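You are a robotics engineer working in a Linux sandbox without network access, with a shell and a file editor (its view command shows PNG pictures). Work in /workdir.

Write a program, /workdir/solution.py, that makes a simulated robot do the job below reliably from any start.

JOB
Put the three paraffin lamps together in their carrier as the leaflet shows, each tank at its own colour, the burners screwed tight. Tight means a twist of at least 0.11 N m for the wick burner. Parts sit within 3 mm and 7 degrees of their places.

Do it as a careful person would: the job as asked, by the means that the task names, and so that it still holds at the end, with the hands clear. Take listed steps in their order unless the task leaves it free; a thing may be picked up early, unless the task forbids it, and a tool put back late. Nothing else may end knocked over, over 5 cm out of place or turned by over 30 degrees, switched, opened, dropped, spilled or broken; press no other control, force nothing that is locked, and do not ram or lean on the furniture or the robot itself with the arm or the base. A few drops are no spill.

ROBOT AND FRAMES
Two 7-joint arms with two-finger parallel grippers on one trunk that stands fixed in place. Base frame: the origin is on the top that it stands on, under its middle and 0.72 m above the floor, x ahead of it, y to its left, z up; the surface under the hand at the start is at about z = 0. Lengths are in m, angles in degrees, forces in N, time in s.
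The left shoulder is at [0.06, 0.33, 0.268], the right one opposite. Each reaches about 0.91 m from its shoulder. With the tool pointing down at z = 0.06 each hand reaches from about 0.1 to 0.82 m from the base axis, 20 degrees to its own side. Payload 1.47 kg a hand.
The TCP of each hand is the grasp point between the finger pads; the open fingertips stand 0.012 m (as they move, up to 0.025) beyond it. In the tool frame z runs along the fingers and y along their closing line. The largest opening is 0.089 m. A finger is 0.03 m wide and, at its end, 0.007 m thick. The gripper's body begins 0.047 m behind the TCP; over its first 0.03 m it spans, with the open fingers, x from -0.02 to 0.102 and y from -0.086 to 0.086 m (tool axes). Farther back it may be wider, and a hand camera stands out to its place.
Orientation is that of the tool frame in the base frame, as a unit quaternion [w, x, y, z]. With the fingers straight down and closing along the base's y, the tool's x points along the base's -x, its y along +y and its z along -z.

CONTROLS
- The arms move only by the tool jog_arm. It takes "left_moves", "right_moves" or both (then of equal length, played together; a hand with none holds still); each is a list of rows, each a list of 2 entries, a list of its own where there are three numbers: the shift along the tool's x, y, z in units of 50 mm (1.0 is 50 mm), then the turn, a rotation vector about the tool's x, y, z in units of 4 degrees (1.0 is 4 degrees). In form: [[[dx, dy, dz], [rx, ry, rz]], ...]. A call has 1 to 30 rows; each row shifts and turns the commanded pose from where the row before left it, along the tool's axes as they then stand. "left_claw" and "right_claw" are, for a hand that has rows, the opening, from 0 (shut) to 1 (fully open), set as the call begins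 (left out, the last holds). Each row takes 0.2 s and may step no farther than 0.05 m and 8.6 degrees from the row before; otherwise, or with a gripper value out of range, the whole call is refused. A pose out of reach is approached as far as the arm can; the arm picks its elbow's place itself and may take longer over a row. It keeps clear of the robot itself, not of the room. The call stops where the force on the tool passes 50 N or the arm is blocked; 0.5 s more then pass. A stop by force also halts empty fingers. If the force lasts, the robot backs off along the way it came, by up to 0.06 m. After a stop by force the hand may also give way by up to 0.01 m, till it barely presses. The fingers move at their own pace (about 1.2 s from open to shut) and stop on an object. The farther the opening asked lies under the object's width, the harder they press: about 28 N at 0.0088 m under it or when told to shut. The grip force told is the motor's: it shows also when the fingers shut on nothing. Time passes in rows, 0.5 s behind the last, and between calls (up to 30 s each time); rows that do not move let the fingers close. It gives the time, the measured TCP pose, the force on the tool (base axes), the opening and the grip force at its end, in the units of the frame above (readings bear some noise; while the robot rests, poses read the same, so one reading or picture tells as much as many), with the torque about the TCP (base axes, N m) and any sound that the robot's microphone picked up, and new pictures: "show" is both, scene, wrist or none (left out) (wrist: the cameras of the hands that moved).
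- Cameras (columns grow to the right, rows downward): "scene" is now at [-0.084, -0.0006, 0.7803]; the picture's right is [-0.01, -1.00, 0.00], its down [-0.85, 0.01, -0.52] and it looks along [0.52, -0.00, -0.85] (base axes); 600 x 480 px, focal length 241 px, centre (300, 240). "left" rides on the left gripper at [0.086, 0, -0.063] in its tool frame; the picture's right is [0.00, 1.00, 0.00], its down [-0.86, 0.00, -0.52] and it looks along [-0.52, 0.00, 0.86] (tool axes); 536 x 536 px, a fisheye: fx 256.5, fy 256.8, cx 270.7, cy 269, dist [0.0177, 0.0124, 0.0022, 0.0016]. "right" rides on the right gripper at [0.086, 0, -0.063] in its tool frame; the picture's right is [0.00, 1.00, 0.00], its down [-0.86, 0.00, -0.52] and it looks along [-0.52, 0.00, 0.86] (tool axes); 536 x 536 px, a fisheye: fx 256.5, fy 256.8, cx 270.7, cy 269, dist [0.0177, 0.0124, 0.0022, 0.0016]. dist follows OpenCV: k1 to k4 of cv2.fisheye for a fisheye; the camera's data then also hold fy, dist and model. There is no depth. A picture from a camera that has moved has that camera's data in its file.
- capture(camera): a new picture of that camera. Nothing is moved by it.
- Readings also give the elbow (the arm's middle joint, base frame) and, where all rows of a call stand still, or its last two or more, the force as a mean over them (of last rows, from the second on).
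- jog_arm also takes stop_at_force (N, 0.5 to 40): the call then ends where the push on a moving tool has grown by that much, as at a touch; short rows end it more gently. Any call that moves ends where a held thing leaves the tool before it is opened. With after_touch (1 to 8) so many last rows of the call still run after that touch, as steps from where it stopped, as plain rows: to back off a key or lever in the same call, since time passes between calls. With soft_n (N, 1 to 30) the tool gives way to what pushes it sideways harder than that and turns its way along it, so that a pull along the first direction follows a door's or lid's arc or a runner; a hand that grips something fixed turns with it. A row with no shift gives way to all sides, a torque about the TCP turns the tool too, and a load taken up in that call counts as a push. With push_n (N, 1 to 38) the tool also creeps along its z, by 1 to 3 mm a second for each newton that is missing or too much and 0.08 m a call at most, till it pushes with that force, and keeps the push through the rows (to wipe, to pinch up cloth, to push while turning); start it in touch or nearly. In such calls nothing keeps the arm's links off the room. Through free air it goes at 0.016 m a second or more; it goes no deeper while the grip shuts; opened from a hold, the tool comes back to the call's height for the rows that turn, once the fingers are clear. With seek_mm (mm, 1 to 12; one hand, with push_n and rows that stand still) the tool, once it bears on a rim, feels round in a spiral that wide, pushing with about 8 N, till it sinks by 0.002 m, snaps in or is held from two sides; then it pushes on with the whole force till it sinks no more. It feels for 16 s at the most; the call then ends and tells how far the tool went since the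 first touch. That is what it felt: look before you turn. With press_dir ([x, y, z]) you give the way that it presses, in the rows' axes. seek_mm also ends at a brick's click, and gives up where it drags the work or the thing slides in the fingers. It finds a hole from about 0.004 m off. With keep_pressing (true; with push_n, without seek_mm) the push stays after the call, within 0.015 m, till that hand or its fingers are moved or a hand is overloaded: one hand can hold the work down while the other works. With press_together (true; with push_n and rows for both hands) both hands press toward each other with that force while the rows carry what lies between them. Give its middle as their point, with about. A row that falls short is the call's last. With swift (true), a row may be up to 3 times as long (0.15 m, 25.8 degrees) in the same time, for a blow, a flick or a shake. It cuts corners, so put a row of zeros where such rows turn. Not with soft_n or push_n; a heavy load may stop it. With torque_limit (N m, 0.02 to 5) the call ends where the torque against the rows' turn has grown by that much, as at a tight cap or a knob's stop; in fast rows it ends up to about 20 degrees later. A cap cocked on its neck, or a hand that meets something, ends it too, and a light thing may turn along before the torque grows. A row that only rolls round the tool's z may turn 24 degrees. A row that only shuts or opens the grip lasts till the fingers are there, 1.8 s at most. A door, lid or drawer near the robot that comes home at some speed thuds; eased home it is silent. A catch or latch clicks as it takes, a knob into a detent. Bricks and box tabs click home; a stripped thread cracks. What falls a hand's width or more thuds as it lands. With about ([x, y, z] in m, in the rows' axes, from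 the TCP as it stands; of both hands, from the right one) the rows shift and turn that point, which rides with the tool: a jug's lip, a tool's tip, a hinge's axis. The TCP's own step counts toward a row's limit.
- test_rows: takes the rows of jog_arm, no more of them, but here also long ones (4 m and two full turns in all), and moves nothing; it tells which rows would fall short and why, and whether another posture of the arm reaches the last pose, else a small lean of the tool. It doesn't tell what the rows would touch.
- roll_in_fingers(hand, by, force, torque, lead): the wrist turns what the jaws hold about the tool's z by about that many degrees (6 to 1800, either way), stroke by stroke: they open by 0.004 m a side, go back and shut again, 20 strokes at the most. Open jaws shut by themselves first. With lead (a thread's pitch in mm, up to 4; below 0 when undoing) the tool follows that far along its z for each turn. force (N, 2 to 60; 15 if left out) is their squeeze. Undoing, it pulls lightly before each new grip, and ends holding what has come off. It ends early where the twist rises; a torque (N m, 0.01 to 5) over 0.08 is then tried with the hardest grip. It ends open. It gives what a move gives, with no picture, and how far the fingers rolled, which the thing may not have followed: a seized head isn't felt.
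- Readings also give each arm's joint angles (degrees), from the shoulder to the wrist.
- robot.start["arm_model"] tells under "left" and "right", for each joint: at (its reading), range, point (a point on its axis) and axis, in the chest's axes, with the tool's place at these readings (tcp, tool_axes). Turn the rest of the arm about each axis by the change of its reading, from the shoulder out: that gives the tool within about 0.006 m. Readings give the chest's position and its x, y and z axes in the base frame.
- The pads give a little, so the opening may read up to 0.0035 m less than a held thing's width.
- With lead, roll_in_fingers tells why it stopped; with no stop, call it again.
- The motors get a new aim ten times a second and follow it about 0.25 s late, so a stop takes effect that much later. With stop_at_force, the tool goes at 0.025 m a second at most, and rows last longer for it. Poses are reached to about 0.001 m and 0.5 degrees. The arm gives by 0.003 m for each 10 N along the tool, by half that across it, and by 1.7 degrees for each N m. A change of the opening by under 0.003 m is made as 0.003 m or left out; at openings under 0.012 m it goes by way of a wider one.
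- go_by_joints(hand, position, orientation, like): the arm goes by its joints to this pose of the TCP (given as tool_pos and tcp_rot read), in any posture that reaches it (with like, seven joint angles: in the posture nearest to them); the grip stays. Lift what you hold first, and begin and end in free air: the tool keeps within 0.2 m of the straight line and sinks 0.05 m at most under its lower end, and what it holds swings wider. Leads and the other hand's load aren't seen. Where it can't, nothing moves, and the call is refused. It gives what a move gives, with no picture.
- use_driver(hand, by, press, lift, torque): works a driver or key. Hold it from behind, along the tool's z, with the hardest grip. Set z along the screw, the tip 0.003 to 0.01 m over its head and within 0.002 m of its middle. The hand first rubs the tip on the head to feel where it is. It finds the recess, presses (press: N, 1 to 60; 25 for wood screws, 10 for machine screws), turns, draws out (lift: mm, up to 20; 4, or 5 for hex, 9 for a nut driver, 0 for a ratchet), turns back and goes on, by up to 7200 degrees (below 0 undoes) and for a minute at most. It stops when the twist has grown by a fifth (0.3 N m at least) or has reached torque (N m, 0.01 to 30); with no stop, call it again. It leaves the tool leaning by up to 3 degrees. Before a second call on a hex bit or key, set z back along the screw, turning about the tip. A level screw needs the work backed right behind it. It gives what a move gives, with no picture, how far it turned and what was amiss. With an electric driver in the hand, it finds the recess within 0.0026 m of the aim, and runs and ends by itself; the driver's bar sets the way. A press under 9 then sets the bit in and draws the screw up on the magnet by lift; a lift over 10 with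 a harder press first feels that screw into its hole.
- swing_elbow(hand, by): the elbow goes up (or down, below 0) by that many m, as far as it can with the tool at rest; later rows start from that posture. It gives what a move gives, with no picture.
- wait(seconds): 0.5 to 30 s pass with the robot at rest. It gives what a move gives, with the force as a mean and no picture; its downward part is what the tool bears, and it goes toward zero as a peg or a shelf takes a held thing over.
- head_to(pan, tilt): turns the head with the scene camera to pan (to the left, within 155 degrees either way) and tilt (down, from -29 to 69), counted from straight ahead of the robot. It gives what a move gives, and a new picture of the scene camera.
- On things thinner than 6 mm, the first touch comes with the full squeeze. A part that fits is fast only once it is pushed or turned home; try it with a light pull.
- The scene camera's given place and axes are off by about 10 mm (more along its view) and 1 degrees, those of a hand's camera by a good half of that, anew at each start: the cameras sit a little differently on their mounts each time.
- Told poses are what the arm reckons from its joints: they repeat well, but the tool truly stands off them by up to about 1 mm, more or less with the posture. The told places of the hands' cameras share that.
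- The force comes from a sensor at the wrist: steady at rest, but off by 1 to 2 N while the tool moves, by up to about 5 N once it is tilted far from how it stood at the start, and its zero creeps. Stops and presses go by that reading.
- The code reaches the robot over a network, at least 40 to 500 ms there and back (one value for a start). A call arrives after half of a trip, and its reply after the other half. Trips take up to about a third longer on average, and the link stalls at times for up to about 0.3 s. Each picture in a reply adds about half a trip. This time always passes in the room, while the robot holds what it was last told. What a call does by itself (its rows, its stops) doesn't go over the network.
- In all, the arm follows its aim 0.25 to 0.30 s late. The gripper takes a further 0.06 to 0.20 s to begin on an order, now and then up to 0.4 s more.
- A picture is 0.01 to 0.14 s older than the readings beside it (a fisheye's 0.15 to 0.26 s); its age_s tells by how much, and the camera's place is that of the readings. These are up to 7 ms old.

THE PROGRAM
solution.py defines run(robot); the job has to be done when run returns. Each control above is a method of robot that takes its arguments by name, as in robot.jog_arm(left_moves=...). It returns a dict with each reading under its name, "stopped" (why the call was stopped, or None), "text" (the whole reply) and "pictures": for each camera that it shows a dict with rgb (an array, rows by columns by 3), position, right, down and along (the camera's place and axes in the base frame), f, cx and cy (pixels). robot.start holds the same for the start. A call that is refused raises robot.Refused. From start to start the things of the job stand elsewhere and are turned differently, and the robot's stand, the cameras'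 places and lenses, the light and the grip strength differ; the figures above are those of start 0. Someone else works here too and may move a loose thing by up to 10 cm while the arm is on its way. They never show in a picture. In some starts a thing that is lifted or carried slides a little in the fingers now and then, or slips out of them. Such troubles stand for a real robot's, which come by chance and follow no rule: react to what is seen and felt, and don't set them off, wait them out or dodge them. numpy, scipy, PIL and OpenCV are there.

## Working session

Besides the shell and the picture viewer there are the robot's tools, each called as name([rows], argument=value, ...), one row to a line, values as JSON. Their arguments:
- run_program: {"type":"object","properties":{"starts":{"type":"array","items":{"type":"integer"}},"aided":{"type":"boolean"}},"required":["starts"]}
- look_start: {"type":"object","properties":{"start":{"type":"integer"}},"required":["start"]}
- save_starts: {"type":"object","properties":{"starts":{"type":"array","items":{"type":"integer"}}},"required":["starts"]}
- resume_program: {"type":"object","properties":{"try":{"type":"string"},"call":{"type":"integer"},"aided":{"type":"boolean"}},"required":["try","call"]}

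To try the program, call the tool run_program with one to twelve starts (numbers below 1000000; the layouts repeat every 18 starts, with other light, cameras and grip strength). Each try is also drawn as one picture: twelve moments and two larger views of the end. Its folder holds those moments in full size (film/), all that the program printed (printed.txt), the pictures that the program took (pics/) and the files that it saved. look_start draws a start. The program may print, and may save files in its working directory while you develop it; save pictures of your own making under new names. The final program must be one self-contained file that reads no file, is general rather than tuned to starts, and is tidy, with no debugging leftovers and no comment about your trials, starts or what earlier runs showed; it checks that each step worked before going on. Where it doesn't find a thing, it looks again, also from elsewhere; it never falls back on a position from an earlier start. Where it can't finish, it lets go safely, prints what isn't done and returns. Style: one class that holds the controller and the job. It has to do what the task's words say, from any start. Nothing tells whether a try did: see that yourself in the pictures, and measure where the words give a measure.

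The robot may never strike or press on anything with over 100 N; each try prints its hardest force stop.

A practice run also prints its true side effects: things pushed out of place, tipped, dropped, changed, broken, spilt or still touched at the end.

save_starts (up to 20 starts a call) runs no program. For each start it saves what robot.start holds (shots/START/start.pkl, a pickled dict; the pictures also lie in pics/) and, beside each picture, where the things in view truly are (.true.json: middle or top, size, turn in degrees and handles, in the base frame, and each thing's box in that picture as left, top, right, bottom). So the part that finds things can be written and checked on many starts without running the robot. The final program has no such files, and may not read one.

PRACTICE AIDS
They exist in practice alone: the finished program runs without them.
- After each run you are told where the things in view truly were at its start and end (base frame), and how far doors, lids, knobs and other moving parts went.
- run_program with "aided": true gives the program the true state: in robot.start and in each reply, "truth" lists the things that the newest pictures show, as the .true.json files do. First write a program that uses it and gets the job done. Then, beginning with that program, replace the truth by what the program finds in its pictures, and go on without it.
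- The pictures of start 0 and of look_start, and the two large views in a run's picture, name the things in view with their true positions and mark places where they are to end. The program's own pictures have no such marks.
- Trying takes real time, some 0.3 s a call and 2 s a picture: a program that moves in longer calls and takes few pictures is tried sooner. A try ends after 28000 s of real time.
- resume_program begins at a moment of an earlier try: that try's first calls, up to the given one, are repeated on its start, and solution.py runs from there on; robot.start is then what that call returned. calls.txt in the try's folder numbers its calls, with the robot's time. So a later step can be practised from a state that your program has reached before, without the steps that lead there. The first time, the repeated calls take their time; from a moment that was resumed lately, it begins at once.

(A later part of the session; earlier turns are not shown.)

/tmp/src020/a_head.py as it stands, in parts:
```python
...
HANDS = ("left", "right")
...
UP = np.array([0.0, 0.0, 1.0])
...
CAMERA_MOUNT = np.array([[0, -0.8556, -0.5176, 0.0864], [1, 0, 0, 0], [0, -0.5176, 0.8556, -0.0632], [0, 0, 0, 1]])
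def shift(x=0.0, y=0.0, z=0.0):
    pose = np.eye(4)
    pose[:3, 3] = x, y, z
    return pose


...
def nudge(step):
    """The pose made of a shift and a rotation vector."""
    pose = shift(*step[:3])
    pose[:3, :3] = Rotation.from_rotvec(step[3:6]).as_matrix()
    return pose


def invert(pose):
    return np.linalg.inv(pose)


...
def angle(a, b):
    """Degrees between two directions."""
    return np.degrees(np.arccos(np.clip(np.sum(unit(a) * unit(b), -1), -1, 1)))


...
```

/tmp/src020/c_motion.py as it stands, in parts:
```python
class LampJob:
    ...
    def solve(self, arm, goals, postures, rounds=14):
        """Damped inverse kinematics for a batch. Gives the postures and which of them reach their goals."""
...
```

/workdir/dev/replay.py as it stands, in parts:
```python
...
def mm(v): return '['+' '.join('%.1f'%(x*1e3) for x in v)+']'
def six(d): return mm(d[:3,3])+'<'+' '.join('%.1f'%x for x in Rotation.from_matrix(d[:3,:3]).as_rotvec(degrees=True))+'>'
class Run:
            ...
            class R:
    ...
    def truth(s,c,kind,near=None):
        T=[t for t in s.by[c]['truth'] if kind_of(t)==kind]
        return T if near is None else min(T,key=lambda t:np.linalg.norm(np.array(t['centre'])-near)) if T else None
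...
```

View /workdir/view/a.png

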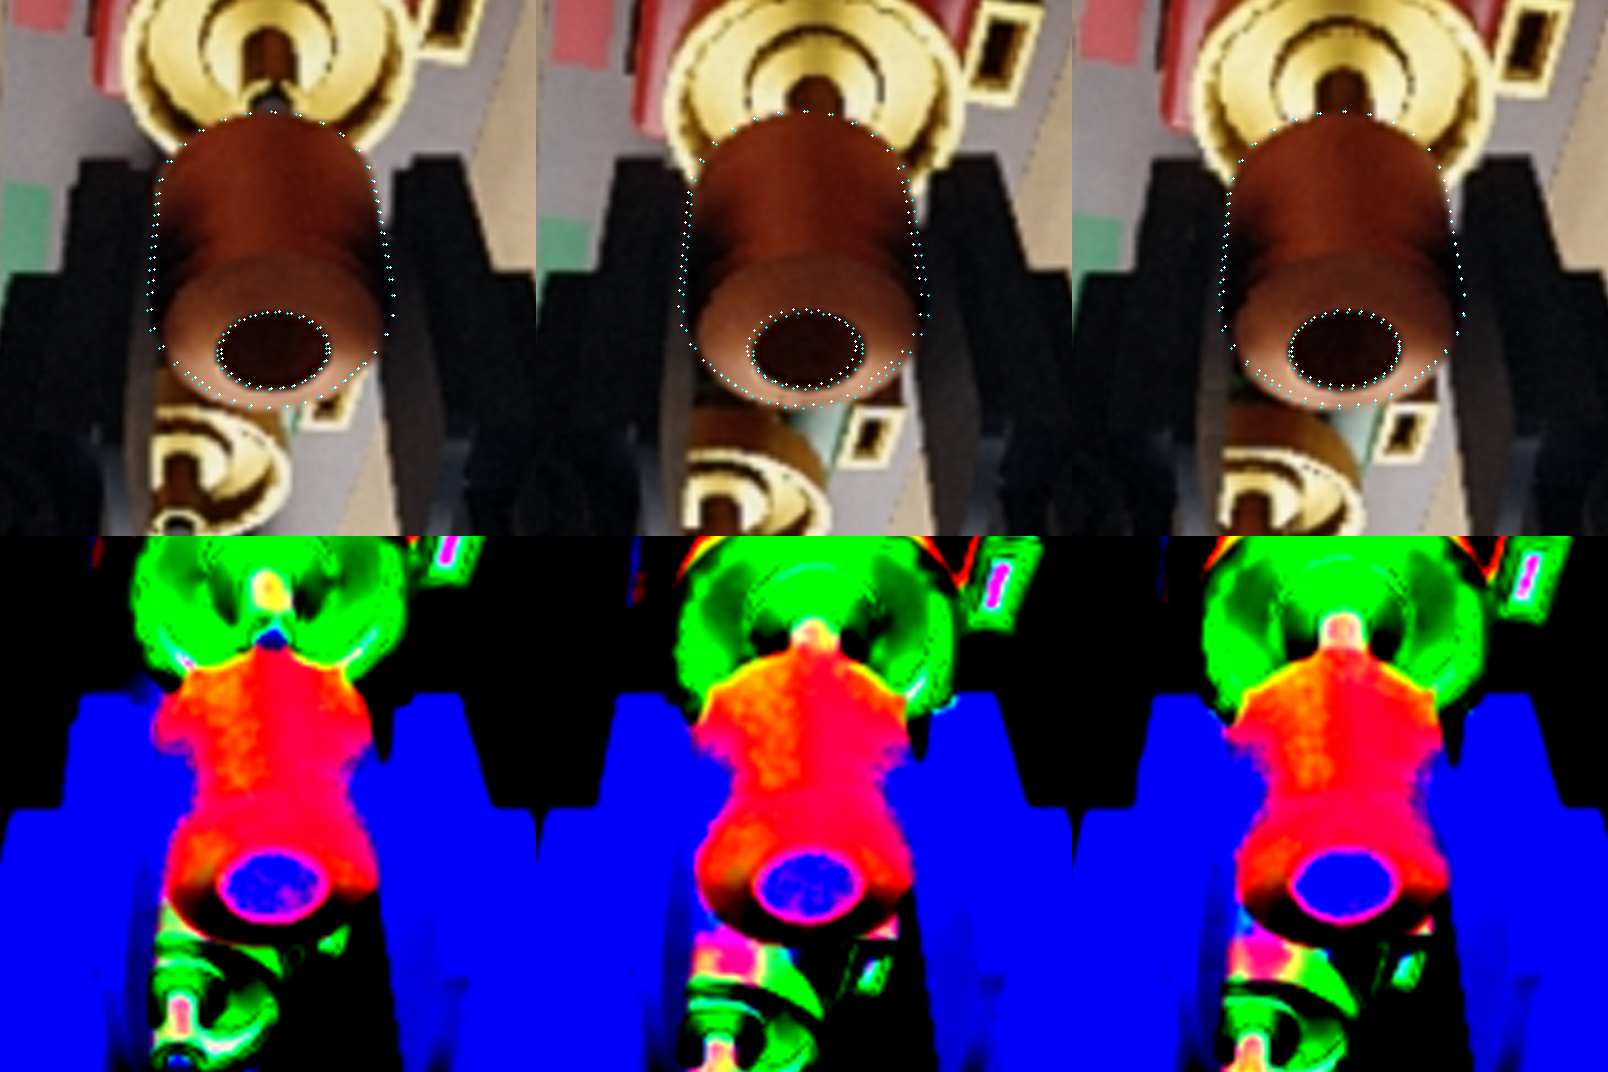

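```bash
cd /workdir; export OMP_NUM_THREADS=1 OPENBLAS_NUM_THREADS=1; cat > /tmp/c5.py <<'EOF'
exec(open('/workdir/dev/replay.py').read())
names=sorted(os.path.basename(p) for p in glob.glob('/workdir/runs/0[12][078]_start*') if glob.glob(p+'/p00*.png'))
for name in names:
    try: R=Run(name)
    except Exception: continue
    s=name
    for h in HANDS:
        D=[]
        for a in R.snaps:
            if a['hand']!=h: continue
            p=a['pic']; told=shift(*p['position']); told[:3,:3]=Rotation.from_matrix(np.array([p['right'],p['down'],p['along']]).T).as_matrix()
            w,x,y,z=a['reading'][h+'_tcp_rot']; T=nudge(np.r_[a['reading'][h+'_tool_pos'],Rotation.from_quat([x,y,z,w]).as_rotvec()])
            d=invert(told@invert(CAMERA_MOUNT))@T; D.append(np.r_[d[:3,3]*1e3,Rotation.from_matrix(d[:3,:3]).as_rotvec(degrees=True)])
        D=np.array(D); s+='  %s %s sd %s'%(h[0],D.mean(0).round(1).tolist(),D.std(0).round(2)[[0,2,4]].tolist())
    print(s)
EOF
python3 /tmp/c5.py; grep -n "view.tool\|CAMERA_MOUNT" src/*.py | cut -c1-150
```

```text
017_start44  l [0.1, 0.1, -0.0, 0.0, -0.0, 0.0] sd [0.19, 0.12, 0.04]  r [0.2, -0.0, -0.3, -0.0, -0.0, 0.0] sd [0.4, 0.22, 0.05]
017_start57  l [0.2, -0.1, 0.0, -0.0, -0.0, 0.0] sd [0.14, 0.1, 0.05]  r [0.1, 0.0, -0.2, -0.0, -0.0, 0.0] sd [0.42, 0.17, 0.04]
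017_start60  l [0.1, -0.1, -0.0, -0.0, -0.0, 0.1] sd [0.24, 0.14, 0.04]  r [0.2, -0.1, -0.4, 0.0, -0.0, 0.0] sd [0.5, 0.16, 0.05]
017_start61  l [0.1, -0.1, -0.0, -0.0, -0.1, 0.1] sd [0.16, 0.19, 0.07]  r [0.2, -0.1, -0.3, 0.0, -0.0, 0.0] sd [0.43, 0.18, 0.07]
017_start62  l [0.2, 0.0, -0.0, 0.0, -0.0, 0.0] sd [0.26, 0.12, 0.05]  r [0.0, -0.1, -0.3, 0.0, -0.0, 0.0] sd [0.59, 0.15, 0.06]
017_start64  l [0.2, -0.2, -0.1, -0.0, -0.0, 0.1] sd [0.17, 0.14, 0.05]  r [0.1, -0.1, -0.4, 0.0, -0.0, 0.1] sd [0.58, 0.23, 0.05]
017_start66  l [0.2, -0.1, -0.1, -0.0, -0.0, 0.1] sd [0.18, 0.12, 0.05]  r [0.1, -0.2, -0.3, -0.0, -0.0, 0.1] sd [0.44, 0.17, 0.05]
017_start69  l [0.2, 0.1, -0.0, 0.0, -0.0, -0.1] sd [0.32, 0.17, 0.1]  r [0.3, 0.2, -0.4, 0.0, -0.0, -0.1] sd [0.72, 0.23, 0.1]
017_start71  l [0.2, 0.1, -0.0, -0.0, -0.0, 0.0] sd [0.2, 0.1, 0.04]  r [0.2, -0.1, -0.4, -0.0, -0.0, -0.0] sd [0.68, 0.18, 0.05]
017_start77  l [0.0, 0.1, 0.1, -0.0, -0.0, -0.1] sd [0.22, 0.13, 0.05]  r [0.0, 0.3, -0.4, -0.0, -0.0, -0.1] sd [0.55, 0.23, 0.05]
017_start81  l [0.1, -0.2, -0.0, 0.0, -0.0, 0.1] sd [0.21, 0.21, 0.06]  r [0.2, -0.1, -0.3, 0.0, -0.0, 0.0] sd [0.5, 0.21, 0.07]
017_start85  l [0.1, -0.1, -0.0, 0.0, -0.0, 0.1] sd [0.15, 0.16, 0.06]  r [0.3, -0.1, -0.3, 0.0, -0.0, 0.1] sd [0.42, 0.22, 0.07]
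018_start103  l [0.1, -0.0, -0.0, -0.0, -0.0, -0.0] sd [0.27, 0.16, 0.05]  r [0.2, -0.0, -0.4, -0.0, -0.0, -0.0] sd [0.53, 0.2, 0.04]
018_start72  l [0.2, 0.0, -0.0, -0.0, -0.0, -0.0] sd [0.21, 0.21, 0.05]  r [-1.4, 0.1, -1.1, 0.0, -0.0, 0.0] sd [0.56, 0.23, 0.04]
018_start73  l [0.2, -0.1, -0.1, 0.0, -0.0, 0.1] sd [0.16, 0.14, 0.05]  r [0.1, -0.1, -0.3, 0.0, -0.0, 0.1] sd [0.42, 0.19, 0.05]
018_start75  l [0.2, 0.1, 0.0, -0.0, -0.0, -0.1] sd [0.26, 0.14, 0.04]  r [0.2, -0.1, -0.3, 0.0, -0.0, -0.1] sd [0.52, 0.17, 0.05]
018_start78  l [0.2, -0.1, -0.0, 0.0, -0.0, 0.0] sd [0.23, 0.16, 0.05]  r [0.3, -0.1, -0.4, 0.0, -0.0, 0.0] sd [0.49, 0.17, 0.05]
018_start79  l [0.2, -0.1, -0.0, -0.0, -0.0, 0.1] sd [0.24, 0.14, 0.05]  r [0.2, -0.3, -0.3, 0.0, -0.0, 0.1] sd [0.49, 0.16, 0.05]
018_start82  l [0.2, 0.2, 0.0, 0.0, -0.0, -0.1] sd [0.29, 0.15, 0.05]  r [0.6, 0.1, -0.4, 0.0, -0.0, -0.1] sd [0.63, 0.13, 0.05]
018_start84  l [0.2, -0.0, -0.0, -0.0, -0.0, 0.0] sd [0.28, 0.18, 0.08]  r [0.1, -0.3, -0.3, 0.0, -0.0, 0.0] sd [0.53, 0.19, 0.09]
018_start87  l [0.3, 0.2, -0.0, 0.0, -0.0, -0.1] sd [0.22, 0.23, 0.09]  r [0.4, 0.3, -0.4, 0.0, -0.1, -0.1] sd [0.51, 0.18, 0.08]
018_start88  l [0.2, -0.0, -0.0, 0.0, -0.0, 0.1] sd [0.25, 0.18, 0.06]  r [0.3, -0.1, -0.3, 0.0, -0.0, 0.1] sd [0.6, 0.14, 0.06]
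018_start89  l [0.1, 0.2, -0.1, -0.0, -0.1, -0.0] sd [0.21, 0.17, 0.07]  r [0.4, 0.3, -0.3, 0.0, -0.0, -0.0] sd [0.54, 0.17, 0.06]
018_start99  l [0.2, -0.0, -0.0, -0.0, -0.0, 0.1] sd [0.24, 0.14, 0.08]  r [0.4, -0.2, -0.3, -0.0, 0.0, 0.1] sd [0.47, 0.16, 0.07]
020_start108  l [0.3, 0.0, 0.1, -0.0, -0.0, -0.0] sd [0.28, 0.19, 0.08]  r [0.4, -0.1, -0.3, -0.0, -0.0, 0.0] sd [0.57, 0.2, 0.08]
020_start110  l [0.2, 0.1, -0.1, -0.0, -0.0, -0.1] sd [0.24, 0.18, 0.04]  r [0.4, 0.0, -0.3, 0.0, -0.0, -0.1] sd [0.44, 0.19, 0.04]
020_start112  l [0.2, 0.0, 0.0, -0.0, -0.0, 0.0] sd [0.31, 0.17, 0.08]  r [0.4, -0.1, -0.4, 0.0, -0.0, 0.0] sd [0.61, 0.19, 0.08]
020_start113  l [0.2, -0.0, 0.0, -0.0, -0.0, -0.0] sd [0.21, 0.16, 0.06]  r [0.3, -0.0, -0.3, -0.0, -0.0, -0.0] sd [0.57, 0.24, 0.06]
020_start115  l [0.1, 0.0, -0.0, -0.0, -0.0, -0.0] sd [0.2, 0.17, 0.04]  r [-2.1, 0.5, -1.6, -0.0, -0.0, -0.0] sd [0.29, 0.15, 0.05]
020_start116  l [0.2, -0.1, -0.1, 0.0, -0.0, 0.1] sd [0.23, 0.15, 0.06]  r [0.2, 0.3, -0.3, -0.0, -0.0, 0.1] sd [0.36, 0.16, 0.05]
020_start117  l [0.2, 0.0, 0.0, 0.0, -0.0, -0.1] sd [0.29, 0.15, 0.04]  r [-0.0, -0.2, -0.4, -0.0, -0.0, -0.0] sd [0.68, 0.16, 0.04]
020_start119  l [0.1, 0.0, 0.0, 0.0, -0.0, -0.0] sd [0.33, 0.16, 0.07]  r [0.5, 0.2, -0.4, -0.0, -0.0, -0.0] sd [0.62, 0.19, 0.08]
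020_start122  l [0.2, 0.2, 0.0, 0.0, -0.0, -0.0] sd [0.26, 0.2, 0.07]  r [-0.1, 0.1, -0.4, -0.0, -0.0, -0.0] sd [0.58, 0.2, 0.08]
020_start123  l [2.6, -0.1, -4.2, 0.0, -0.0, -0.0] sd [0.28, 0.23, 0.05]  r [0.1, -0.1, -0.4, -0.0, -0.0, 0.0] sd [0.62, 0.15, 0.05]
020_start124  l [0.1, 0.0, 0.0, 0.0, -0.0, 0.1] sd [0.19, 0.18, 0.07]  r [1.3, 0.0, -2.6, 0.0, -0.0, 0.0] sd [0.55, 0.17, 0.04]
020_start125  l [0.1, 0.0, 0.0, 0.0, -0.1, -0.0] sd [0.31, 0.16, 0.05]  r [0.1, 0.2, -0.4, 0.0, -0.0, -0.0] sd [0.68, 0.22, 0.04]
src/a_head.py:25:CAMERA_MOUNT = np.array([[0, -0.8556, -0.5176, 0.0864], [1, 0, 0, 0], [0, -0.5176, 0.8556, -0.0632], [0, 0, 0, 1]])
src/d_vision.py:10:        view = Record(hand=hand, told=told, pose=told @ self.correction[hand], tool=told @ invert(CAMERA_MOUNT),
src/e_job.py:9:            self.held[hand].pose = view.tool @ self.held[hand].grip
src/e_job.py:20:        penalties = [abs(pitch) / 10 + sum(30 * np.exp(-(angle((pose @ CAMERA_MOUNT)[:3, 3] - point, eye - point) / 22) ** 2)
src/g_job.py:36:        views = self.look_at(hand, target, 0.07, [(plan.hover @ CAMERA_MOUNT)[:3, 3]])
src/g_job.py:104:        part, pivot = self.held[view.hand], view.tool @ shift(z=0.015)
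src/g_job.py:112:                part.pose, part.grip = pose, invert(view.tool) @ pose
src/g_job.py:234:                poses = [eye @ turn("z", yaw) @ DOWNWARD @ turn("y", pitch) @ shift(*-CAMERA_MOUNT[:3, 3])
```

```bash
cd /workdir; export OMP_NUM_THREADS=1 OPENBLAS_NUM_THREADS=1; cat > /tmp/c6.py <<'EOF'
exec(open('/workdir/dev/replay.py').read())
for name in ('020_start117',):
    R=Run(name)
    for a in R.snaps:
        h=a['hand']
        if h!='right' and a['call']>80: continue
        p=a['pic']; told=shift(*p['position']); told[:3,:3]=Rotation.from_matrix(np.array([p['right'],p['down'],p['along']]).T).as_matrix()
        w,x,y,z=a['reading'][h+'_tcp_rot']; T=nudge(np.r_[a['reading'][h+'_tool_pos'],Rotation.from_quat([x,y,z,w]).as_rotvec()])
        d=invert(told@invert(CAMERA_MOUNT))@T
        print(a['call'],h[0],a['reading'][h+'_gripper_width'],a['stack'][-3][:7],[a['things'][i]['kind'] for i in a['held'][h]],six(d),np.round(a['reading'][h+'_tool_pos'],2))
print(R.snaps[0]['pic'])
EOF
python3 /tmp/c6.py
```

```text
8 r 0.0888 look_fr [] [0.8 0.5 -0.4]<-0.0 -0.1 -0.0> [ 0.34 -0.33  0.29]
10 r 0.0888 look_fr [] [0.5 0.9 -0.4]<0.0 -0.0 -0.0> [ 0.57 -0.41  0.29]
13 r 0.0888 look_fr [] [-0.5 -0.4 -0.3]<-0.0 0.0 -0.0> [ 0.42 -0.36  0.29]
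15 r 0.0888 look_fr [] [-0.3 -0.6 -0.3]<0.0 -0.1 -0.1> [ 0.3  -0.46  0.29]
18 r 0.0888 look_fr [] [0.5 0.6 -0.2]<0.1 0.0 0.0> [ 0.36 -0.07  0.28]
20 r 0.0888 look_fr [] [0.3 1.1 -0.4]<0.0 -0.0 0.0> [ 0.29 -0.04  0.16]
23 r 0.0888 look_fr [] [-0.5 -0.6 -0.5]<0.1 -0.0 -0.1> [ 0.27 -0.03  0.14]
25 r 0.0888 look_fr [] [0.0 -0.9 -0.1]<0.1 0.0 -0.0> [ 0.24 -0.02  0.14]
27 r 0.0888 look_fr [] [0.9 -0.1 -0.5]<-0.1 -0.1 -0.0> [ 0.27 -0.04  0.14]
32 l 0.0888 look_fr [] [-0.3 0.3 -0.1]<0.0 0.1 -0.1> [0.33 0.26 0.29]
35 l 0.0888 look_fr [] [0.2 0.2 -0.0]<0.0 -0.0 -0.0> [0.56 0.34 0.29]
38 l 0.0888 look_fr [] [0.7 -0.1 -0.2]<0.1 0.0 0.0> [0.41 0.29 0.29]
40 l 0.0888 look_fr [] [0.3 0.1 0.2]<0.0 0.0 -0.1> [0.29 0.38 0.29]
43 l 0.0888 look_fr [] [0.1 0.3 0.0]<0.1 -0.0 -0.0> [ 0.36 -0.    0.28]
45 l 0.0888 look_fr [] [0.2 0.5 -0.0]<-0.0 -0.0 -0.2> [ 0.29 -0.04  0.16]
47 l 0.0888 look_fr [] [-0.3 0.4 0.2]<0.0 -0.1 -0.1> [ 0.27 -0.04  0.14]
49 l 0.0888 look_fr [] [0.2 -0.4 0.2]<0.0 -0.0 -0.1> [ 0.23 -0.02  0.14]
51 l 0.0888 look_fr [] [0.5 0.1 0.1]<-0.0 -0.0 -0.0> [ 0.27 -0.04  0.14]
53 l 0.0888 look_fr [] [0.3 -0.2 0.1]<0.0 -0.0 -0.0> [0.25 0.37 0.12]
56 l 0.0741 approac [] [0.6 0.1 0.5]<0.0 -0.0 -0.1> [0.25 0.35 0.1 ]
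62 l 0.0644 insert ['blue tank'] [0.5 0.1 0.1]<-0.0 -0.1 -0.0> [ 0.31 -0.14  0.09]
68 l 0.0741 finish [] [0.4 -0.1 0.1]<0.0 -0.1 -0.0> [ 0.31 -0.14  0.11]
71 l 0.0743 look_fr [] [0.4 0.6 -0.1]<-0.0 -0.0 -0.0> [0.51 0.41 0.12]
73 l 0.0644 approac [] [0.3 -0.2 0.2]<0.0 0.0 -0.1> [0.51 0.42 0.11]
79 l 0.0541 insert ['green tank'] [0.1 -0.3 0.0]<0.0 -0.0 -0.1> [ 0.31 -0.04  0.09]
194 r 0.0888 look_fr [] [0.9 0.7 -0.5]<0.0 -0.0 0.1> [ 0.57 -0.4   0.09]
196 r 0.0373 approac [] [0.4 -0.6 -0.4]<0.1 -0.0 -0.1> [ 0.56 -0.39  0.1 ]
202 r 0.0265 insert ['dome'] [1.3 0.2 -0.3]<0.0 -0.1 -0.0> [0.31 0.06 0.15]
208 r 0.0368 finish [] [1.0 0.1 -0.7]<-0.0 -0.0 -0.0> [0.31 0.06 0.17]
211 r 0.0368 look_fr [] [-0.2 0.4 -0.5]<-0.0 -0.0 -0.0> [ 0.22 -0.39  0.09]
215 r 0.0368 approac [] [0.1 -0.7 -0.3]<-0.1 -0.1 -0.0> [ 0.22 -0.42  0.1 ]
221 r 0.0269 insert ['dome'] [1.1 -0.1 -0.5]<-0.0 0.0 -0.1> [ 0.31 -0.03  0.15]
227 r 0.0368 finish [] [0.8 -0.3 -0.6]<-0.0 -0.0 -0.0> [ 0.31 -0.04  0.17]
230 r 0.0368 look_fr [] [1.0 -0.6 -0.4]<-0.0 -0.1 -0.0> [ 0.25 -0.44  0.17]
232 r 0.0129 approac [] [-0.8 -0.0 -0.6]<-0.1 -0.0 -0.0> [ 0.26 -0.44  0.15]
238 r 0.0032 insert ['reflector'] [-0.7 -0.2 -0.2]<-0.0 -0.0 -0.0> [0.34 0.06 0.16]
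246 r 0.0129 look_fr [] [0.8 -0.3 -0.3]<0.0 0.0 -0.0> [ 0.34 -0.44  0.17]
248 r 0.0129 approac [] [-0.9 0.0 -0.4]<0.0 -0.0 -0.1> [ 0.35 -0.44  0.15]
255 r 0.0032 insert ['reflector'] [-0.9 -0.1 -0.2]<-0.0 -0.2 -0.1> [ 0.34 -0.04  0.16]
263 r 0.0129 look_fr [] [0.7 -0.7 -0.6]<-0.0 -0.0 -0.0> [ 0.43 -0.44  0.17]
265 r 0.0129 approac [] [-1.0 -0.1 -0.4]<-0.0 0.0 -0.0> [ 0.44 -0.44  0.15]
271 r 0.0032 insert ['reflector'] [-0.7 0.0 -0.3]<-0.0 0.0 -0.1> [ 0.34 -0.13  0.16]
278 r 0.0129 look_fr [] [0.3 -0.8 -0.4]<-0.0 -0.0 -0.0> [0.25 0.06 0.22]
280 r 0.0129 look_fr [] [-0.2 -0.8 -0.4]<-0.0 -0.1 -0.1> [0.26 0.01 0.22]
282 r 0.0129 look_fr [] [-0.5 -0.5 -0.2]<0.0 -0.0 -0.1> [ 0.29 -0.06  0.22]
284 r 0.0129 look_fr [] [0.7 -0.4 -0.2]<-0.0 -0.0 -0.1> [ 0.37 -0.24  0.16]
286 r 0.04 approac [] [-0.7 0.1 -0.6]<0.0 -0.1 0.0> [ 0.38 -0.24  0.16]
292 r 0.0313 insert ['chimney'] [-0.5 -0.5 -0.1]<-0.0 -0.0 -0.1> [0.31 0.06 0.22]
298 r 0.0412 finish [] [-0.7 -0.7 -0.6]<-0.0 0.0 -0.0> [0.31 0.06 0.23]
301 r 0.0412 look_fr [] [0.4 -0.6 -0.7]<-0.0 -0.0 -0.1> [ 0.34 -0.35  0.17]
303 r 0.0412 approac [] [-1.0 0.1 -0.2]<0.1 -0.1 -0.1> [ 0.35 -0.35  0.17]
309 r 0.0304 insert ['chimney'] [-0.6 -0.4 -0.5]<0.0 -0.0 -0.1> [ 0.31 -0.04  0.22]
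315 r 0.0405 finish [] [-0.4 -0.3 -0.4]<0.0 -0.0 -0.1> [ 0.31 -0.04  0.23]
318 r 0.0405 look_fr [] [-0.5 -1.0 -0.5]<-0.1 0.0 -0.1> [ 0.25 -0.52  0.17]
321 r 0.0405 approac [] [0.0 0.8 -0.3]<0.1 -0.1 -0.1> [ 0.26 -0.53  0.16]
328 r 0.0308 insert ['chimney'] [-0.4 -0.3 -0.7]<-0.0 -0.1 -0.0> [ 0.31 -0.13  0.22]
332 r 0.0308 insert ['chimney'] [-0.5 -0.2 -0.2]<-0.0 -0.0 -0.1> [ 0.31 -0.13  0.21]
338 r 0.0407 finish [] [-0.9 -0.1 -0.5]<-0.0 -0.1 -0.1> [ 0.31 -0.13  0.23]
340 r 0.0407 look_fr [] [0.4 -0.8 -0.1]<-0.0 -0.0 -0.0> [0.25 0.06 0.22]
342 r 0.0407 look_fr [] [-0.5 -0.4 -0.2]<-0.1 0.0 -0.1> [0.29 0.04 0.22]
344 r 0.0407 look_fr [] [-0.9 -0.1 -0.5]<-0.0 -0.1 -0.0> [ 0.34 -0.05  0.22]
{'position': array([ 0.2989, -0.2737,  0.3693]), 'right': array([ 0.861 ,  0.5087, -0.0001]), 'down': array([ 0.4808, -0.8138,  0.3265]), 'along': array([ 0.166 , -0.2811, -0.9452]), 'f': 256.5, 'cx': 270.7, 'cy': 269.0, 'fy': 256.8, 'dist': array([0.0177, 0.0124, 0.0022, 0.0016]), 'model': 'fisheye', 'age_s': 0.235}
```

```bash
cd /workdir; export OMP_NUM_THREADS=1 OPENBLAS_NUM_THREADS=1; cat > /tmp/c7.py <<'EOF'
exec(open('/workdir/dev/replay.py').read())
names=sorted(os.path.basename(p) for p in glob.glob('/workdir/runs/0[12][078]_start*') if glob.glob(p+'/p00*.png'))
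E={h:[] for h in HANDS}
for name in names:
    R=Run(name); s=name
    for h in HANDS:
        A=[];b=[];S=[]
        for a in R.snaps:
            if a['hand']!=h: continue
            p=a['pic']; told=shift(*p['position']); told[:3,:3]=Rotation.from_matrix(np.array([p['right'],p['down'],p['along']]).T).as_matrix()
            w,x,y,z=a['reading'][h+'_tcp_rot']; T=nudge(np.r_[a['reading'][h+'_tool_pos'],Rotation.from_quat([x,y,z,w]).as_rotvec()])
            V=told@invert(CAMERA_MOUNT)
            A.append(np.c_[V[:3,:3],np.eye(3)]); b.append(T[:3,3]-V[:3,3]); S.append((a,T,V))
        A=np.vstack(A); b=np.concatenate(b); sol=np.linalg.solve(A.T@A+np.diag([0,0,0,0,0,1e-1]),A.T@b); res=(b-A@sol).reshape(-1,3)
        s+='  %s m%s w%s res%s'%(h[0],mm(sol[:3]),mm(sol[3:]),mm(res.std(0)))
        for a,T,V in S:
            if a['held'][h] and a['truth']:
                t=a['things'][a['held'][h][0]]
                if t['kind'] in('dome','chimney','burner') and angle(T[:3,2],-UP)<3:
                    tt=R.truth(a['call'],t['kind'],T[:3,3])
                    if tt and tt['tilt']<2 and np.linalg.norm(tt['centre']-T[:3,3])<0.06:
                        V2=V@shift(*sol[:3]); E[h].append([(tt['centre']-T[:3,3])@T[:3,1],(tt['centre']-V2[:3,3])@V2[:3,1]])
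    print(s)
print(a['reading'])
for h in HANDS: e=np.array(E[h])*1e3; print(h,len(e),e.mean(0),e.std(0))
EOF
python3 /tmp/c7.py | cut -c1-900
```

```text
017_start44  l m[0.1 0.1 0.2] w[0.1 0.2 0.2] res[0.1 0.1 0.1]  r m[0.2 -0.0 0.1] w[0.6 0.3 0.4] res[0.1 0.1 0.2]
017_start57  l m[0.2 -0.1 0.3] w[0.1 -0.1 0.3] res[0.1 0.1 0.1]  r m[0.2 -0.0 -0.2] w[0.3 -0.5 0.0] res[0.2 0.1 0.1]
017_start60  l m[0.1 -0.1 -0.1] w[0.2 -0.2 -0.0] res[0.1 0.1 0.1]  r m[0.2 -0.1 0.0] w[0.3 -0.6 0.4] res[0.2 0.1 0.2]
017_start61  l m[0.1 -0.1 0.1] w[0.2 -0.0 0.1] res[0.1 0.1 0.2]  r m[0.2 -0.1 -0.1] w[0.6 -0.2 0.1] res[0.1 0.2 0.2]
017_start62  l m[0.1 0.0 0.1] w[-0.3 -0.0 0.1] res[0.1 0.1 0.1]  r m[0.2 -0.1 -0.2] w[-0.7 0.4 0.2] res[0.2 0.1 0.1]
017_start64  l m[0.2 -0.1 -0.1] w[0.1 -0.1 0.0] res[0.1 0.1 0.1]  r m[0.2 -0.2 -0.2] w[0.2 -0.8 0.2] res[0.1 0.2 0.2]
017_start66  l m[0.2 -0.0 -0.2] w[-0.2 -0.1 -0.2] res[0.2 0.1 0.1]  r m[0.1 -0.1 -0.0] w[-0.5 0.3 0.2] res[0.2 0.1 0.1]
017_start69  l m[0.2 0.2 -0.7] w[0.2 -0.3 -0.6] res[0.1 0.1 0.2]  r m[0.2 0.2 -0.1] w[0.5 -0.9 0.2] res[0.1 0.2 0.2]
017_start71  l m[0.2 0.1 -0.1] w[-0.2 0.2 -0.0] res[0.1 0.1 0.1]  r m[0.2 0.0 -0.5] w[-0.1 0.9 -0.1] res[0.1 0.2 0.1]
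017_start77  l m[0.1 0.1 -0.2] w[0.1 -0.3 -0.3] res[0.1 0.1 0.1]  r m[0.2 0.2 -0.2] w[-0.0 -0.8 0.2] res[0.2 0.2 0.1]
017_start81  l m[0.2 -0.2 0.1] w[0.3 0.0 0.1] res[0.1 0.1 0.2]  r m[0.2 -0.1 -0.2] w[0.8 0.2 0.2] res[0.2 0.1 0.2]
017_start85  l m[0.1 -0.2 0.1] w[0.0 0.2 0.1] res[0.1 0.1 0.2]  r m[0.2 -0.1 0.0] w[0.5 0.4 0.3] res[0.2 0.1 0.2]
018_start103  l m[0.2 0.0 -0.0] w[0.2 0.2 -0.0] res[0.1 0.1 0.1]  r m[0.2 0.0 -0.1] w[0.9 0.0 0.2] res[0.1 0.1 0.2]
018_start72  l m[0.2 -0.0 0.0] w[0.2 -0.1 0.0] res[0.2 0.2 0.2]  r m[-1.1 0.0 -1.0] w[0.5 -0.8 0.1] res[0.1 0.2 0.2]
018_start73  l m[0.2 -0.1 -0.1] w[-0.1 -0.0 -0.0] res[0.2 0.1 0.1]  r m[0.2 -0.1 -0.3] w[-0.6 -0.1 0.0] res[0.1 0.2 0.2]
018_start75  l m[0.2 0.1 -0.1] w[-0.3 -0.1 -0.1] res[0.1 0.1 0.1]  r m[0.2 0.1 -0.0] w[-0.8 -0.2 0.3] res[0.1 0.2 0.1]
018_start78  l m[0.2 -0.0 -0.1] w[0.3 -0.0 -0.1] res[0.2 0.1 0.1]  r m[0.2 -0.0 -0.1] w[0.6 -0.4 0.3] res[0.2 0.1 0.2]
018_start79  l m[0.2 -0.1 -0.3] w[0.1 0.2 -0.3] res[0.2 0.2 0.1]  r m[0.2 -0.2 -0.3] w[0.4 0.5 -0.0] res[0.2 0.1 0.2]
018_start82  l m[0.2 0.2 -0.0] w[0.3 -0.2 -0.1] res[0.2 0.1 0.2]  r m[0.2 0.2 -0.1] w[0.7 -0.7 0.3] res[0.1 0.1 0.1]
018_start84  l m[0.2 -0.1 -0.0] w[-0.3 -0.2 0.1] res[0.2 0.1 0.2]  r m[0.2 -0.0 -0.0] w[-0.7 -0.3 0.3] res[0.1 0.2 0.2]
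018_start87  l m[0.2 0.2 0.1] w[-0.0 -0.2 0.1] res[0.1 0.1 0.2]  r m[0.2 0.2 -0.4] w[-0.5 -0.5 0.0] res[0.1 0.2 0.2]
018_start88  l m[0.2 -0.1 -0.1] w[-0.3 -0.0 -0.0] res[0.1 0.2 0.2]  r m[0.2 -0.2 -0.5] w[-0.6 0.3 -0.2] res[0.2 0.2 0.1]
018_start89  l m[0.2 0.1 -0.3] w[0.1 -0.2 -0.2] res[0.1 0.1 0.2]  r m[0.2 0.1 -0.1] w[0.1 -0.8 0.1] res[0.1 0.1 0.1]
018_start99  l m[0.2 -0.1 -0.2] w[0.3 -0.1 -0.2] res[0.1 0.1 0.1]  r m[0.2 -0.1 -0.3] w[0.6 -0.4 -0.0] res[0.1 0.1 0.1]
020_start108  l m[0.2 0.0 0.1] w[0.3 0.1 -0.0] res[0.2 0.2 0.2]  r m[0.2 -0.0 0.2] w[0.7 0.3 0.5] res[0.2 0.1 0.2]
020_start110  l m[0.2 0.1 -0.1] w[0.3 0.0 0.0] res[0.1 0.2 0.2]  r m[0.2 0.1 -0.3] w[0.6 -0.0 -0.0] res[0.2 0.1 0.2]
020_start112  l m[0.2 0.0 -0.2] w[0.3 0.2 -0.2] res[0.2 0.1 0.2]  r m[0.2 -0.0 -0.1] w[0.8 0.5 0.3] res[0.2 0.2 0.2]
020_start113  l m[0.2 -0.0 -0.2] w[-0.1 0.2 -0.2] res[0.1 0.1 0.2]  r m[0.1 -0.0 -0.1] w[0.1 0.7 0.3] res[0.2 0.1 0.2]
020_start115  l m[0.1 0.1 -0.1] w[0.2 -0.1 -0.0] res[0.2 0.1 0.2]  r m[-1.9 0.1 -1.5] w[0.5 -0.3 0.0] res[0.1 0.1 0.1]
020_start116  l m[0.2 -0.1 -0.1] w[0.2 0.2 -0.0] res[0.1 0.1 0.2]  r m[0.2 -0.1 -0.2] w[0.5 0.3 0.1] res[0.2 0.2 0.2]
020_start117  l m[0.2 0.1 -0.0] w[-0.0 0.3 -0.1] res[0.1 0.1 0.1]  r m[0.2 0.1 -0.2] w[0.2 0.9 0.1] res[0.1 0.2 0.2]
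020_start119  l m[0.2 0.1 -0.3] w[-0.0 0.4 -0.4] res[0.1 0.1 0.2]  r m[0.1 0.1 -0.1] w[0.3 1.0 0.3] res[0.1 0.1 0.2]
020_start122  l m[0.2 0.1 -0.1] w[-0.2 0.1 -0.2] res[0.2 0.2 0.2]  r m[0.2 0.1 -0.3] w[-0.6 0.6 0.1] res[0.2 0.2 0.2]
020_start123  l m[2.6 -0.0 -4.3] w[0.3 0.2 -0.1] res[0.2 0.2 0.2]  r m[0.2 -0.0 0.3] w[0.9 0.3 0.7] res[0.2 0.1 0.1]
020_start124  l m[0.1 -0.0 -0.2] w[-0.2 0.1 -0.2] res[0.1 0.1 0.2]  r m[1.6 -0.1 -2.5] w[-0.6 0.5 0.1] res[0.2 0.1 0.2]
020_start125  l m[0.2 0.1 -0.1] w[-0.4 -0.1 -0.2] res[0.2 0.2 0.1]  r m[0.2 0.1 -0.1] w[-0.9 0.2 0.3] res[0.1 0.1 0.1]
{'stopped': None, 'clock': 1082.2, 'left_tool_pos': [0.4858, 0.35, 0.5166], 'left_tcp_rot': [0.072, 0.987, 0.142, 0.008], 'left_contact_force': [-0.2, 0.9, 0.7], 'left_mean force': [-0.42, 0.9, 0.55], 'left_ft_torque': [-0.15, -0.04, -0.02], 'left_gripper_width': 0.0627, 'left_finger_force': 0.0, 'left_joint angles': [90.3, -8.3, -87.8, 68.0, -0.4, 109.9, 18.4], 'left_elbow': [0.113, 0.37, 0.558], 'right_tool_pos': [0.4142, -0.1737, 0.2226], 'right_tcp_rot': [0.001, 0.26, 0.966, 0.0], 'right_contact_force': [-0.4, 0.4, -0.4], 'right_mean force': [-0.48, 0.39, -0.37], 'right_ft_torque': [-0.04, -0.06, 0.02], 'right_gripper_width': 0.0412, 'right_finger_force': 0.1, 'right_joint angles': [24.2, -15.4, -0.3, 133.8, -0.2, 61.5, -126.0], 'right_elbow': [0.0349, -0.341, 0.564], "right joints allow a turn about the tool's z of": [350.0, -50.0], 'chest position': [-0.0, -0.0, 0.2681], 'chest axe
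left 48 [-0.0885 -0.1498] [0.4255 0.4664]
right 315 [-0.1955  0.0773] [0.51   0.6654]
```

```bash
cd /workdir; grep -n "correction\|\.told\|told" src/*.py dev/*.py | cut -c1-170; cat dev/sim.py | head -80; cat dev/draw.py | head -30
```

```text
src/a_head.py:101:    """Signed distance from points to the nearest solid, not told beyond the limit."""
src/c_motion.py:18:        self.correction = {hand: np.eye(4) for hand in HANDS}
src/c_motion.py:163:        """Free space around points, not told beyond the limit."""
src/d_vision.py:6:        told = shift(*picture["position"])
src/d_vision.py:7:        told[:3, :3] = Rotation.from_matrix(np.array([picture["right"], picture["down"], picture["along"]]).T).as_matrix()
src/d_vision.py:10:        view = Record(hand=hand, told=told, pose=told @ self.correction[hand], tool=told @ invert(CAMERA_MOUNT),
src/d_vision.py:101:                self.correction[calibrate] = self.correction[calibrate] @ nudge(step[6:])
src/d_vision.py:103:                    view.pose = view.told @ self.correction[view.hand]
src/e_job.py:75:                self.correction[hand], views = np.eye(4), [view for view in views if view.hand != hand]
src/g_job.py:68:        """Whether the part is still between the fingers. A stop may have halted them, so then they are told again to shut."""
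dev/pv.py:10:        for h in HANDS: j.correction[h]=nudge(CAL[n,h][:6])
dev/replay.py:29:        j=s.j; j.reading=a['reading']; j.things=[Record(**t) for t in copy.deepcopy(a['things'])]; j.correction=dict(a['correction']); j.unexplored=False
dev/sim.py:19:        p=dict(s.cams[h]); T=s.pose(h); told=T@CAMERA_MOUNT; C=told@s.err[h]; s.pics+=1
dev/sim.py:43:        p.update(rgb=im,position=told[:3,3].tolist(),right=told[:3,0].tolist(),down=told[:3,1].tolist(),along=told[:3,2].tolist()); return p
dev/sim.py:114:        super().survey(); print(' survey',s.missing(),[round(np.abs(s.correction[h]-s.robot.err[h]).max()*1e3,1) for h in HANDS])
dev/sol013.py:100:    """Signed distance from points to the nearest solid, not told beyond the limit."""
dev/sol013.py:397:        self.correction = {hand: np.eye(4) for hand in HANDS}
dev/sol013.py:539:        """Free space around points, not told beyond the limit."""
dev/sol013.py:683:        told = shift(*picture["position"])
dev/sol013.py:684:        told[:3, :3] = Rotation.from_matrix(np.array([picture["right"], picture["down"], picture["along"]]).T).as_matrix()
dev/sol013.py:686:        view = Record(hand=hand, told=told, pose=told @ self.correction[hand], tool=told @ invert(CAMERA_MOUNT),
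dev/sol013.py:773:                self.correction[calibrate] = self.correction[calibrate] @ nudge(step[6:])
dev/sol013.py:775:                    view.pose = view.told @ self.correction[view.hand]
dev/sol013.py:960:                self.correction[hand], views = np.eye(4), [view for view in views if view.hand != hand]
dev/sol013.py:1341:                    things=[vars(t) for t in s.things],held={a:[i for i,t in enumerate(s.things) if t is b] for a,b in s.held.items()},correction=s.cor
dev/sol013.py:1349:        super().survey(); s.note('SURVEY',s.missing(),[six(s.correction[h]) for h in HANDS])
dev/surv.py:30:    for h in HANDS: j.correction[h]=nudge(CAL[n,h][:6])
dev/t_job.py:33:                    things=[vars(t) for t in s.things],held={a:[i for i,t in enumerate(s.things) if t is b] for a,b in s.held.items()},correction=s.correc
dev/t_job.py:41:        super().survey(); s.note('SURVEY',s.missing(),[six(s.correction[h]) for h in HANDS])
dev/t_resume.py:11:    j.things=[Record(**t) for t in a['things']]; j.correction=dict(a['correction']); j.unexplored=False
dev/tsurvey.py:13:        for v in V: v.pose=v.told@j.correction[v.hand]
dev/tsurvey.py:14:        j.carrier.pose=P; c=j.correction[h]
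import sys; sys.path.insert(0,'/workdir/dev')
from draw import *
exec(src(),globals())
from mock import Mock
import time
RGB={'red':(170,25,30),'green':(30,130,70),'blue':(50,80,170),'brass':(205,165,40),'copper':(175,80,40),'black':(15,12,10),'white':(215,215,215),'board':(165,120,95),'rim':(200,200,200),None:(120,85,65)}
class Sim(Mock):
    def __init__(s,n,events=()):
        super().__init__(n%18); s.events=dict(events); s.rng=np.random.default_rng(n); s.hold={h:None for h in HANDS}; s.grasps=0; s.pics=0
        s.world=[Record(**d) for d in pickle.load(open(f'/workdir/dev/world{n}.pkl','rb'))]; s.car=s.world[2]
        for t in s.world:
            if t.kind in LOOKS and tilt(t.pose)<8 and 'tank' not in t.kind: t.pose=level(t.pose)
            if t.kind=='burner' and tilt(t.pose)<8: t.pose[2,3]=0.011
        s.err={h:nudge(s.rng.normal(size=6)*[.003,.003,.003,.005,.005,.005]) for h in HANDS}; s.rays={}; s.cams=s.start['pictures']
        s.job=LampJob(s); s.start=dict(s.start,pictures={h:s.picture(h) for h in HANDS})
    def pose(s,h):
        w,x,y,z=s.r[h+'_tcp_rot']; return nudge(np.r_[s.r[h+'_tool_pos'],Rotation.from_quat([x,y,z,w]).as_rotvec()])
    def picture(s,h):
        p=dict(s.cams[h]); T=s.pose(h); told=T@CAMERA_MOUNT; C=told@s.err[h]; s.pics+=1
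        if h not in s.rays:
            g=np.stack(np.meshgrid(np.arange(536.),np.arange(536.)),-1).reshape(-1,2); d=(g-[p['cx'],p['cy']])/[p['f'],p['fy']]; r=np.linalg.norm(d,axis=1); a=np.linspace(0,1.7,500)
            th=np.interp(r,a*np.polyval(np.r_[p['dist'][::-1],1],a**2),a); s.rays[h]=np.c_[unit(d)*np.sin(th)[:,None],np.cos(th)].astype(np.float32)
        R=s.rays[h]@C[:3,:3].T; eye=C[:3,3]; z=np.where(R[:,2]<0,-eye[2]/np.minimum(R[:,2],-1e-6),9); im=np.where(z[:,None]<2,[[205,170,125]],[[70,75,60]]).astype(np.float32)
        v=Record(pose=C,lens=np.r_[p['dist'][::-1],1],focal=np.array([p['f'],p['fy']]),centre=np.array([p['cx'],p['cy']]))
        for t in sorted(s.world,key=lambda t:t.kind=='chimney'):
            if t.kind in('room','stand'): continue
            c=mesh(t.kind).corners; m=apply(t.pose,(c.min(0)+c.max(0))/2)-eye; rad=np.linalg.norm(np.ptp(c,axis=0))/2
            I=np.flatnonzero((m@m-np.maximum(R@m,0)**2<rad**2))
            for i in np.array_split(I,len(I)//8000+1):
                if not len(i): continue
                D=depths(t.kind,apply(invert(t.pose),eye),R[i]@t.pose[:3,:3]); d=D.min(1); k=D.argmin(1); ok=d<z[i]
                if t.kind=='chimney': im[i[ok]]*=[0.72,0.8,0.8]; continue
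                im[i[ok]]=np.array([RGB[q.colour] for q in SHAPES[t.kind]])[k[ok]]; z[i[ok]]=d[ok]
        im=im.reshape(536,536,3).astype(np.uint8); a=np.linspace(0,6.29,40)
        for t in s.world:
            if t.kind in('chimney','reflector'):
                P=np.c_[.0136*np.cos(a),.0136*np.sin(a),0*a+.096] if t.kind=='chimney' else np.c_[0*a,.0262*np.cos(a),.0665+.0262*np.sin(a)]
                cv2.polylines(im,[(project(v,apply(t.pose,P))*16).round().astype(np.int32)],True,(235,240,240),2,cv2.LINE_AA,4)
        for b in gripper_balls(s.r[h+'_gripper_width'])[:]:
            q=apply(T,b[:3]); d=np.linalg.norm(q-eye)
            if d>1.6*b[3]: cv2.circle(im,tuple(project(v,q).round().astype(int).tolist()),int(b[3]/d*256),(20,20,22),-1)
        im=(cv2.GaussianBlur(im,(0,0),0.7)+s.rng.normal(size=im.shape)*2).clip(0,255).astype(np.uint8); s.last=im
        p.update(rgb=im,position=told[:3,3].tolist(),right=told[:3,0].tolist(),down=told[:3,1].tolist(),along=told[:3,2].tolist()); return p
    def seats(s,kind):
        st=STEPS[family(kind)]
        if 'tank' in kind: return [s.car.pose@shift(y=y)@st.seat for y in POCKETS.values()]
        return [t.pose@st.seat for t in s.world if family(t.kind)=='tank' and getattr(t,'seated',0)]
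    def sync(s):
        s.r['stopped']=None; s.r['pictures']={}
        for h in HANDS:
            if s.hold[h]: s.hold[h].pose=s.pose(h)@s.hold[h].grip
    def go_by_joints(s,hand,**k):
        before=s.pose(hand); super().go_by_joints(hand,**k); s.sync(); t=s.hold[hand]; e=s.events.get(s.grasps)
        if t and e in('drop','lie','slide'):
            s.events.pop(s.grasps); print('   EVENT',e,t.kind)
            if e=='slide': t.grip=shift(z=0.004)@t.grip; s.sync()
            else:
                s.drop(t,blend(before,s.pose(hand),0.4)[:2,3],e=='lie'); s.hold[hand]=None; s.r[hand+'_gripper_width']=0.0; s.r['stopped']='the thing left the fingers'
        if not t and e=='move':
            t=min([t for t in s.world if t.kind in LOOKS and not getattr(t,'seated',0) and t.kind!='reflector'],key=lambda t:np.linalg.norm(middle(t)-s.pose(hand)[:3,3]))
            if np.linalg.norm(middle(t)-s.pose(hand)[:3,3])<0.13: s.events.pop(s.grasps); print('   EVENT move',t.kind); s.drop(t,middle(t)[:2],False)
        if not t and e=='carrier':
            s.events.pop(s.grasps); print('   EVENT carrier'); d=shift(-0.03,0.04)@s.car.pose@turn('z',8)@invert(s.car.pose)
            for u in s.world:
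                if u is s.car or getattr(u,'seated',0): u.pose=d@u.pose
        return s.r
    def drop(s,t,xy,lie):
        so=[q for u in s.world if u is not t and u.kind!='room' for q in placed(u.pose,SHAPES[u.kind])]
        for i in range(300):
            a=s.rng.uniform(0,7); p=xy+s.rng.uniform(0.04,0.1+i/2000)*np.array([np.cos(a),np.sin(a)])
            if distance(np.r_[p,0][None],so)[0]>0.045 and abs(p[1]-s.car.pose[1,3])<0.55: break
        P=[q for q in resting_poses(t.kind,p,0) if (tilt(q)>5)==(lie or t.kind in('burner','reflector'))]; t.pose=P[s.rng.integers(len(P))]; print('     now at',t.pose[:3,3],round(tilt(t.pose)))
    def jog_arm(s,show=None,stop_at_force=None,**k):
        h='left' if 'left_moves' in k else 'right'; w0=s.r[h+'_gripper_width']; super().jog_arm(**k); s.sync(); t=s.hold[h]
        if h+'_claw' in k and k[h+'_claw']==0 and not t:
            for u in s.world:
                if u.kind in LOOKS:
                    g=invert(s.pose(h))@u.pose; ways=HOLDS[family(u.kind)]
                    f=family(u.kind); way=ways[{'tank':int(abs(g[1,0])>0.7),'burner':int(abs(g[1,2])>0.7),'reflector':int(abs(g[1,0])<0.7)}.get(f,0)]
                    q=apply(g,np.array(way.middle,float)); big=0.022*(f=='reflector' or way.width==0.0114)
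import pickle,glob,json,sys,os
import numpy as np, cv2
np.set_printoptions(precision=4,suppress=True,linewidth=200)
def src(*names):
    return ''.join(open(f).read() for f in sorted(glob.glob('/workdir/src/[a-z]_*.py')) if not names or os.path.basename(f)[0] in names)
def save(name,rgb): cv2.imwrite('/workdir/view/'+name,np.ascontiguousarray(rgb[:,:,::-1]))
def wire(s):
    if s.round:
        a=np.linspace(0,2*np.pi,40); L=[np.c_[np.cos(a)*s.half[0],np.sin(a)*s.half[0],np.full(40,z)] for z in(-s.half[2],s.half[2])]
    else:
        L=[];t=np.linspace(-1,1,30)
        for k in range(3):
            for a in(-1,1):
                for b in(-1,1): L.append(np.roll(np.c_[t,np.full(30,a),np.full(30,b)],k,1)*s.half)
    return [l@s.pose[:3,:3].T+s.pose[:3,3] for l in L]
def grid(ims,cols):
    H=max(i.shape[0] for i in ims);W=max(i.shape[1] for i in ims)
    ims=[cv2.copyMakeBorder(np.ascontiguousarray(i),0,H-i.shape[0],0,W-i.shape[1],0) for i in ims]
    while len(ims)%cols: ims.append(ims[0]*0)
    return np.vstack([np.hstack(ims[i:i+cols]) for i in range(0,len(ims),cols)])
def label(im,t,y=12,c=(255,255,0)):
    im=np.ascontiguousarray(im); cv2.putText(im,str(t),(2,y),0,0.42,(0,0,0),3); cv2.putText(im,str(t),(2,y),0,0.42,c,1); return im
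```

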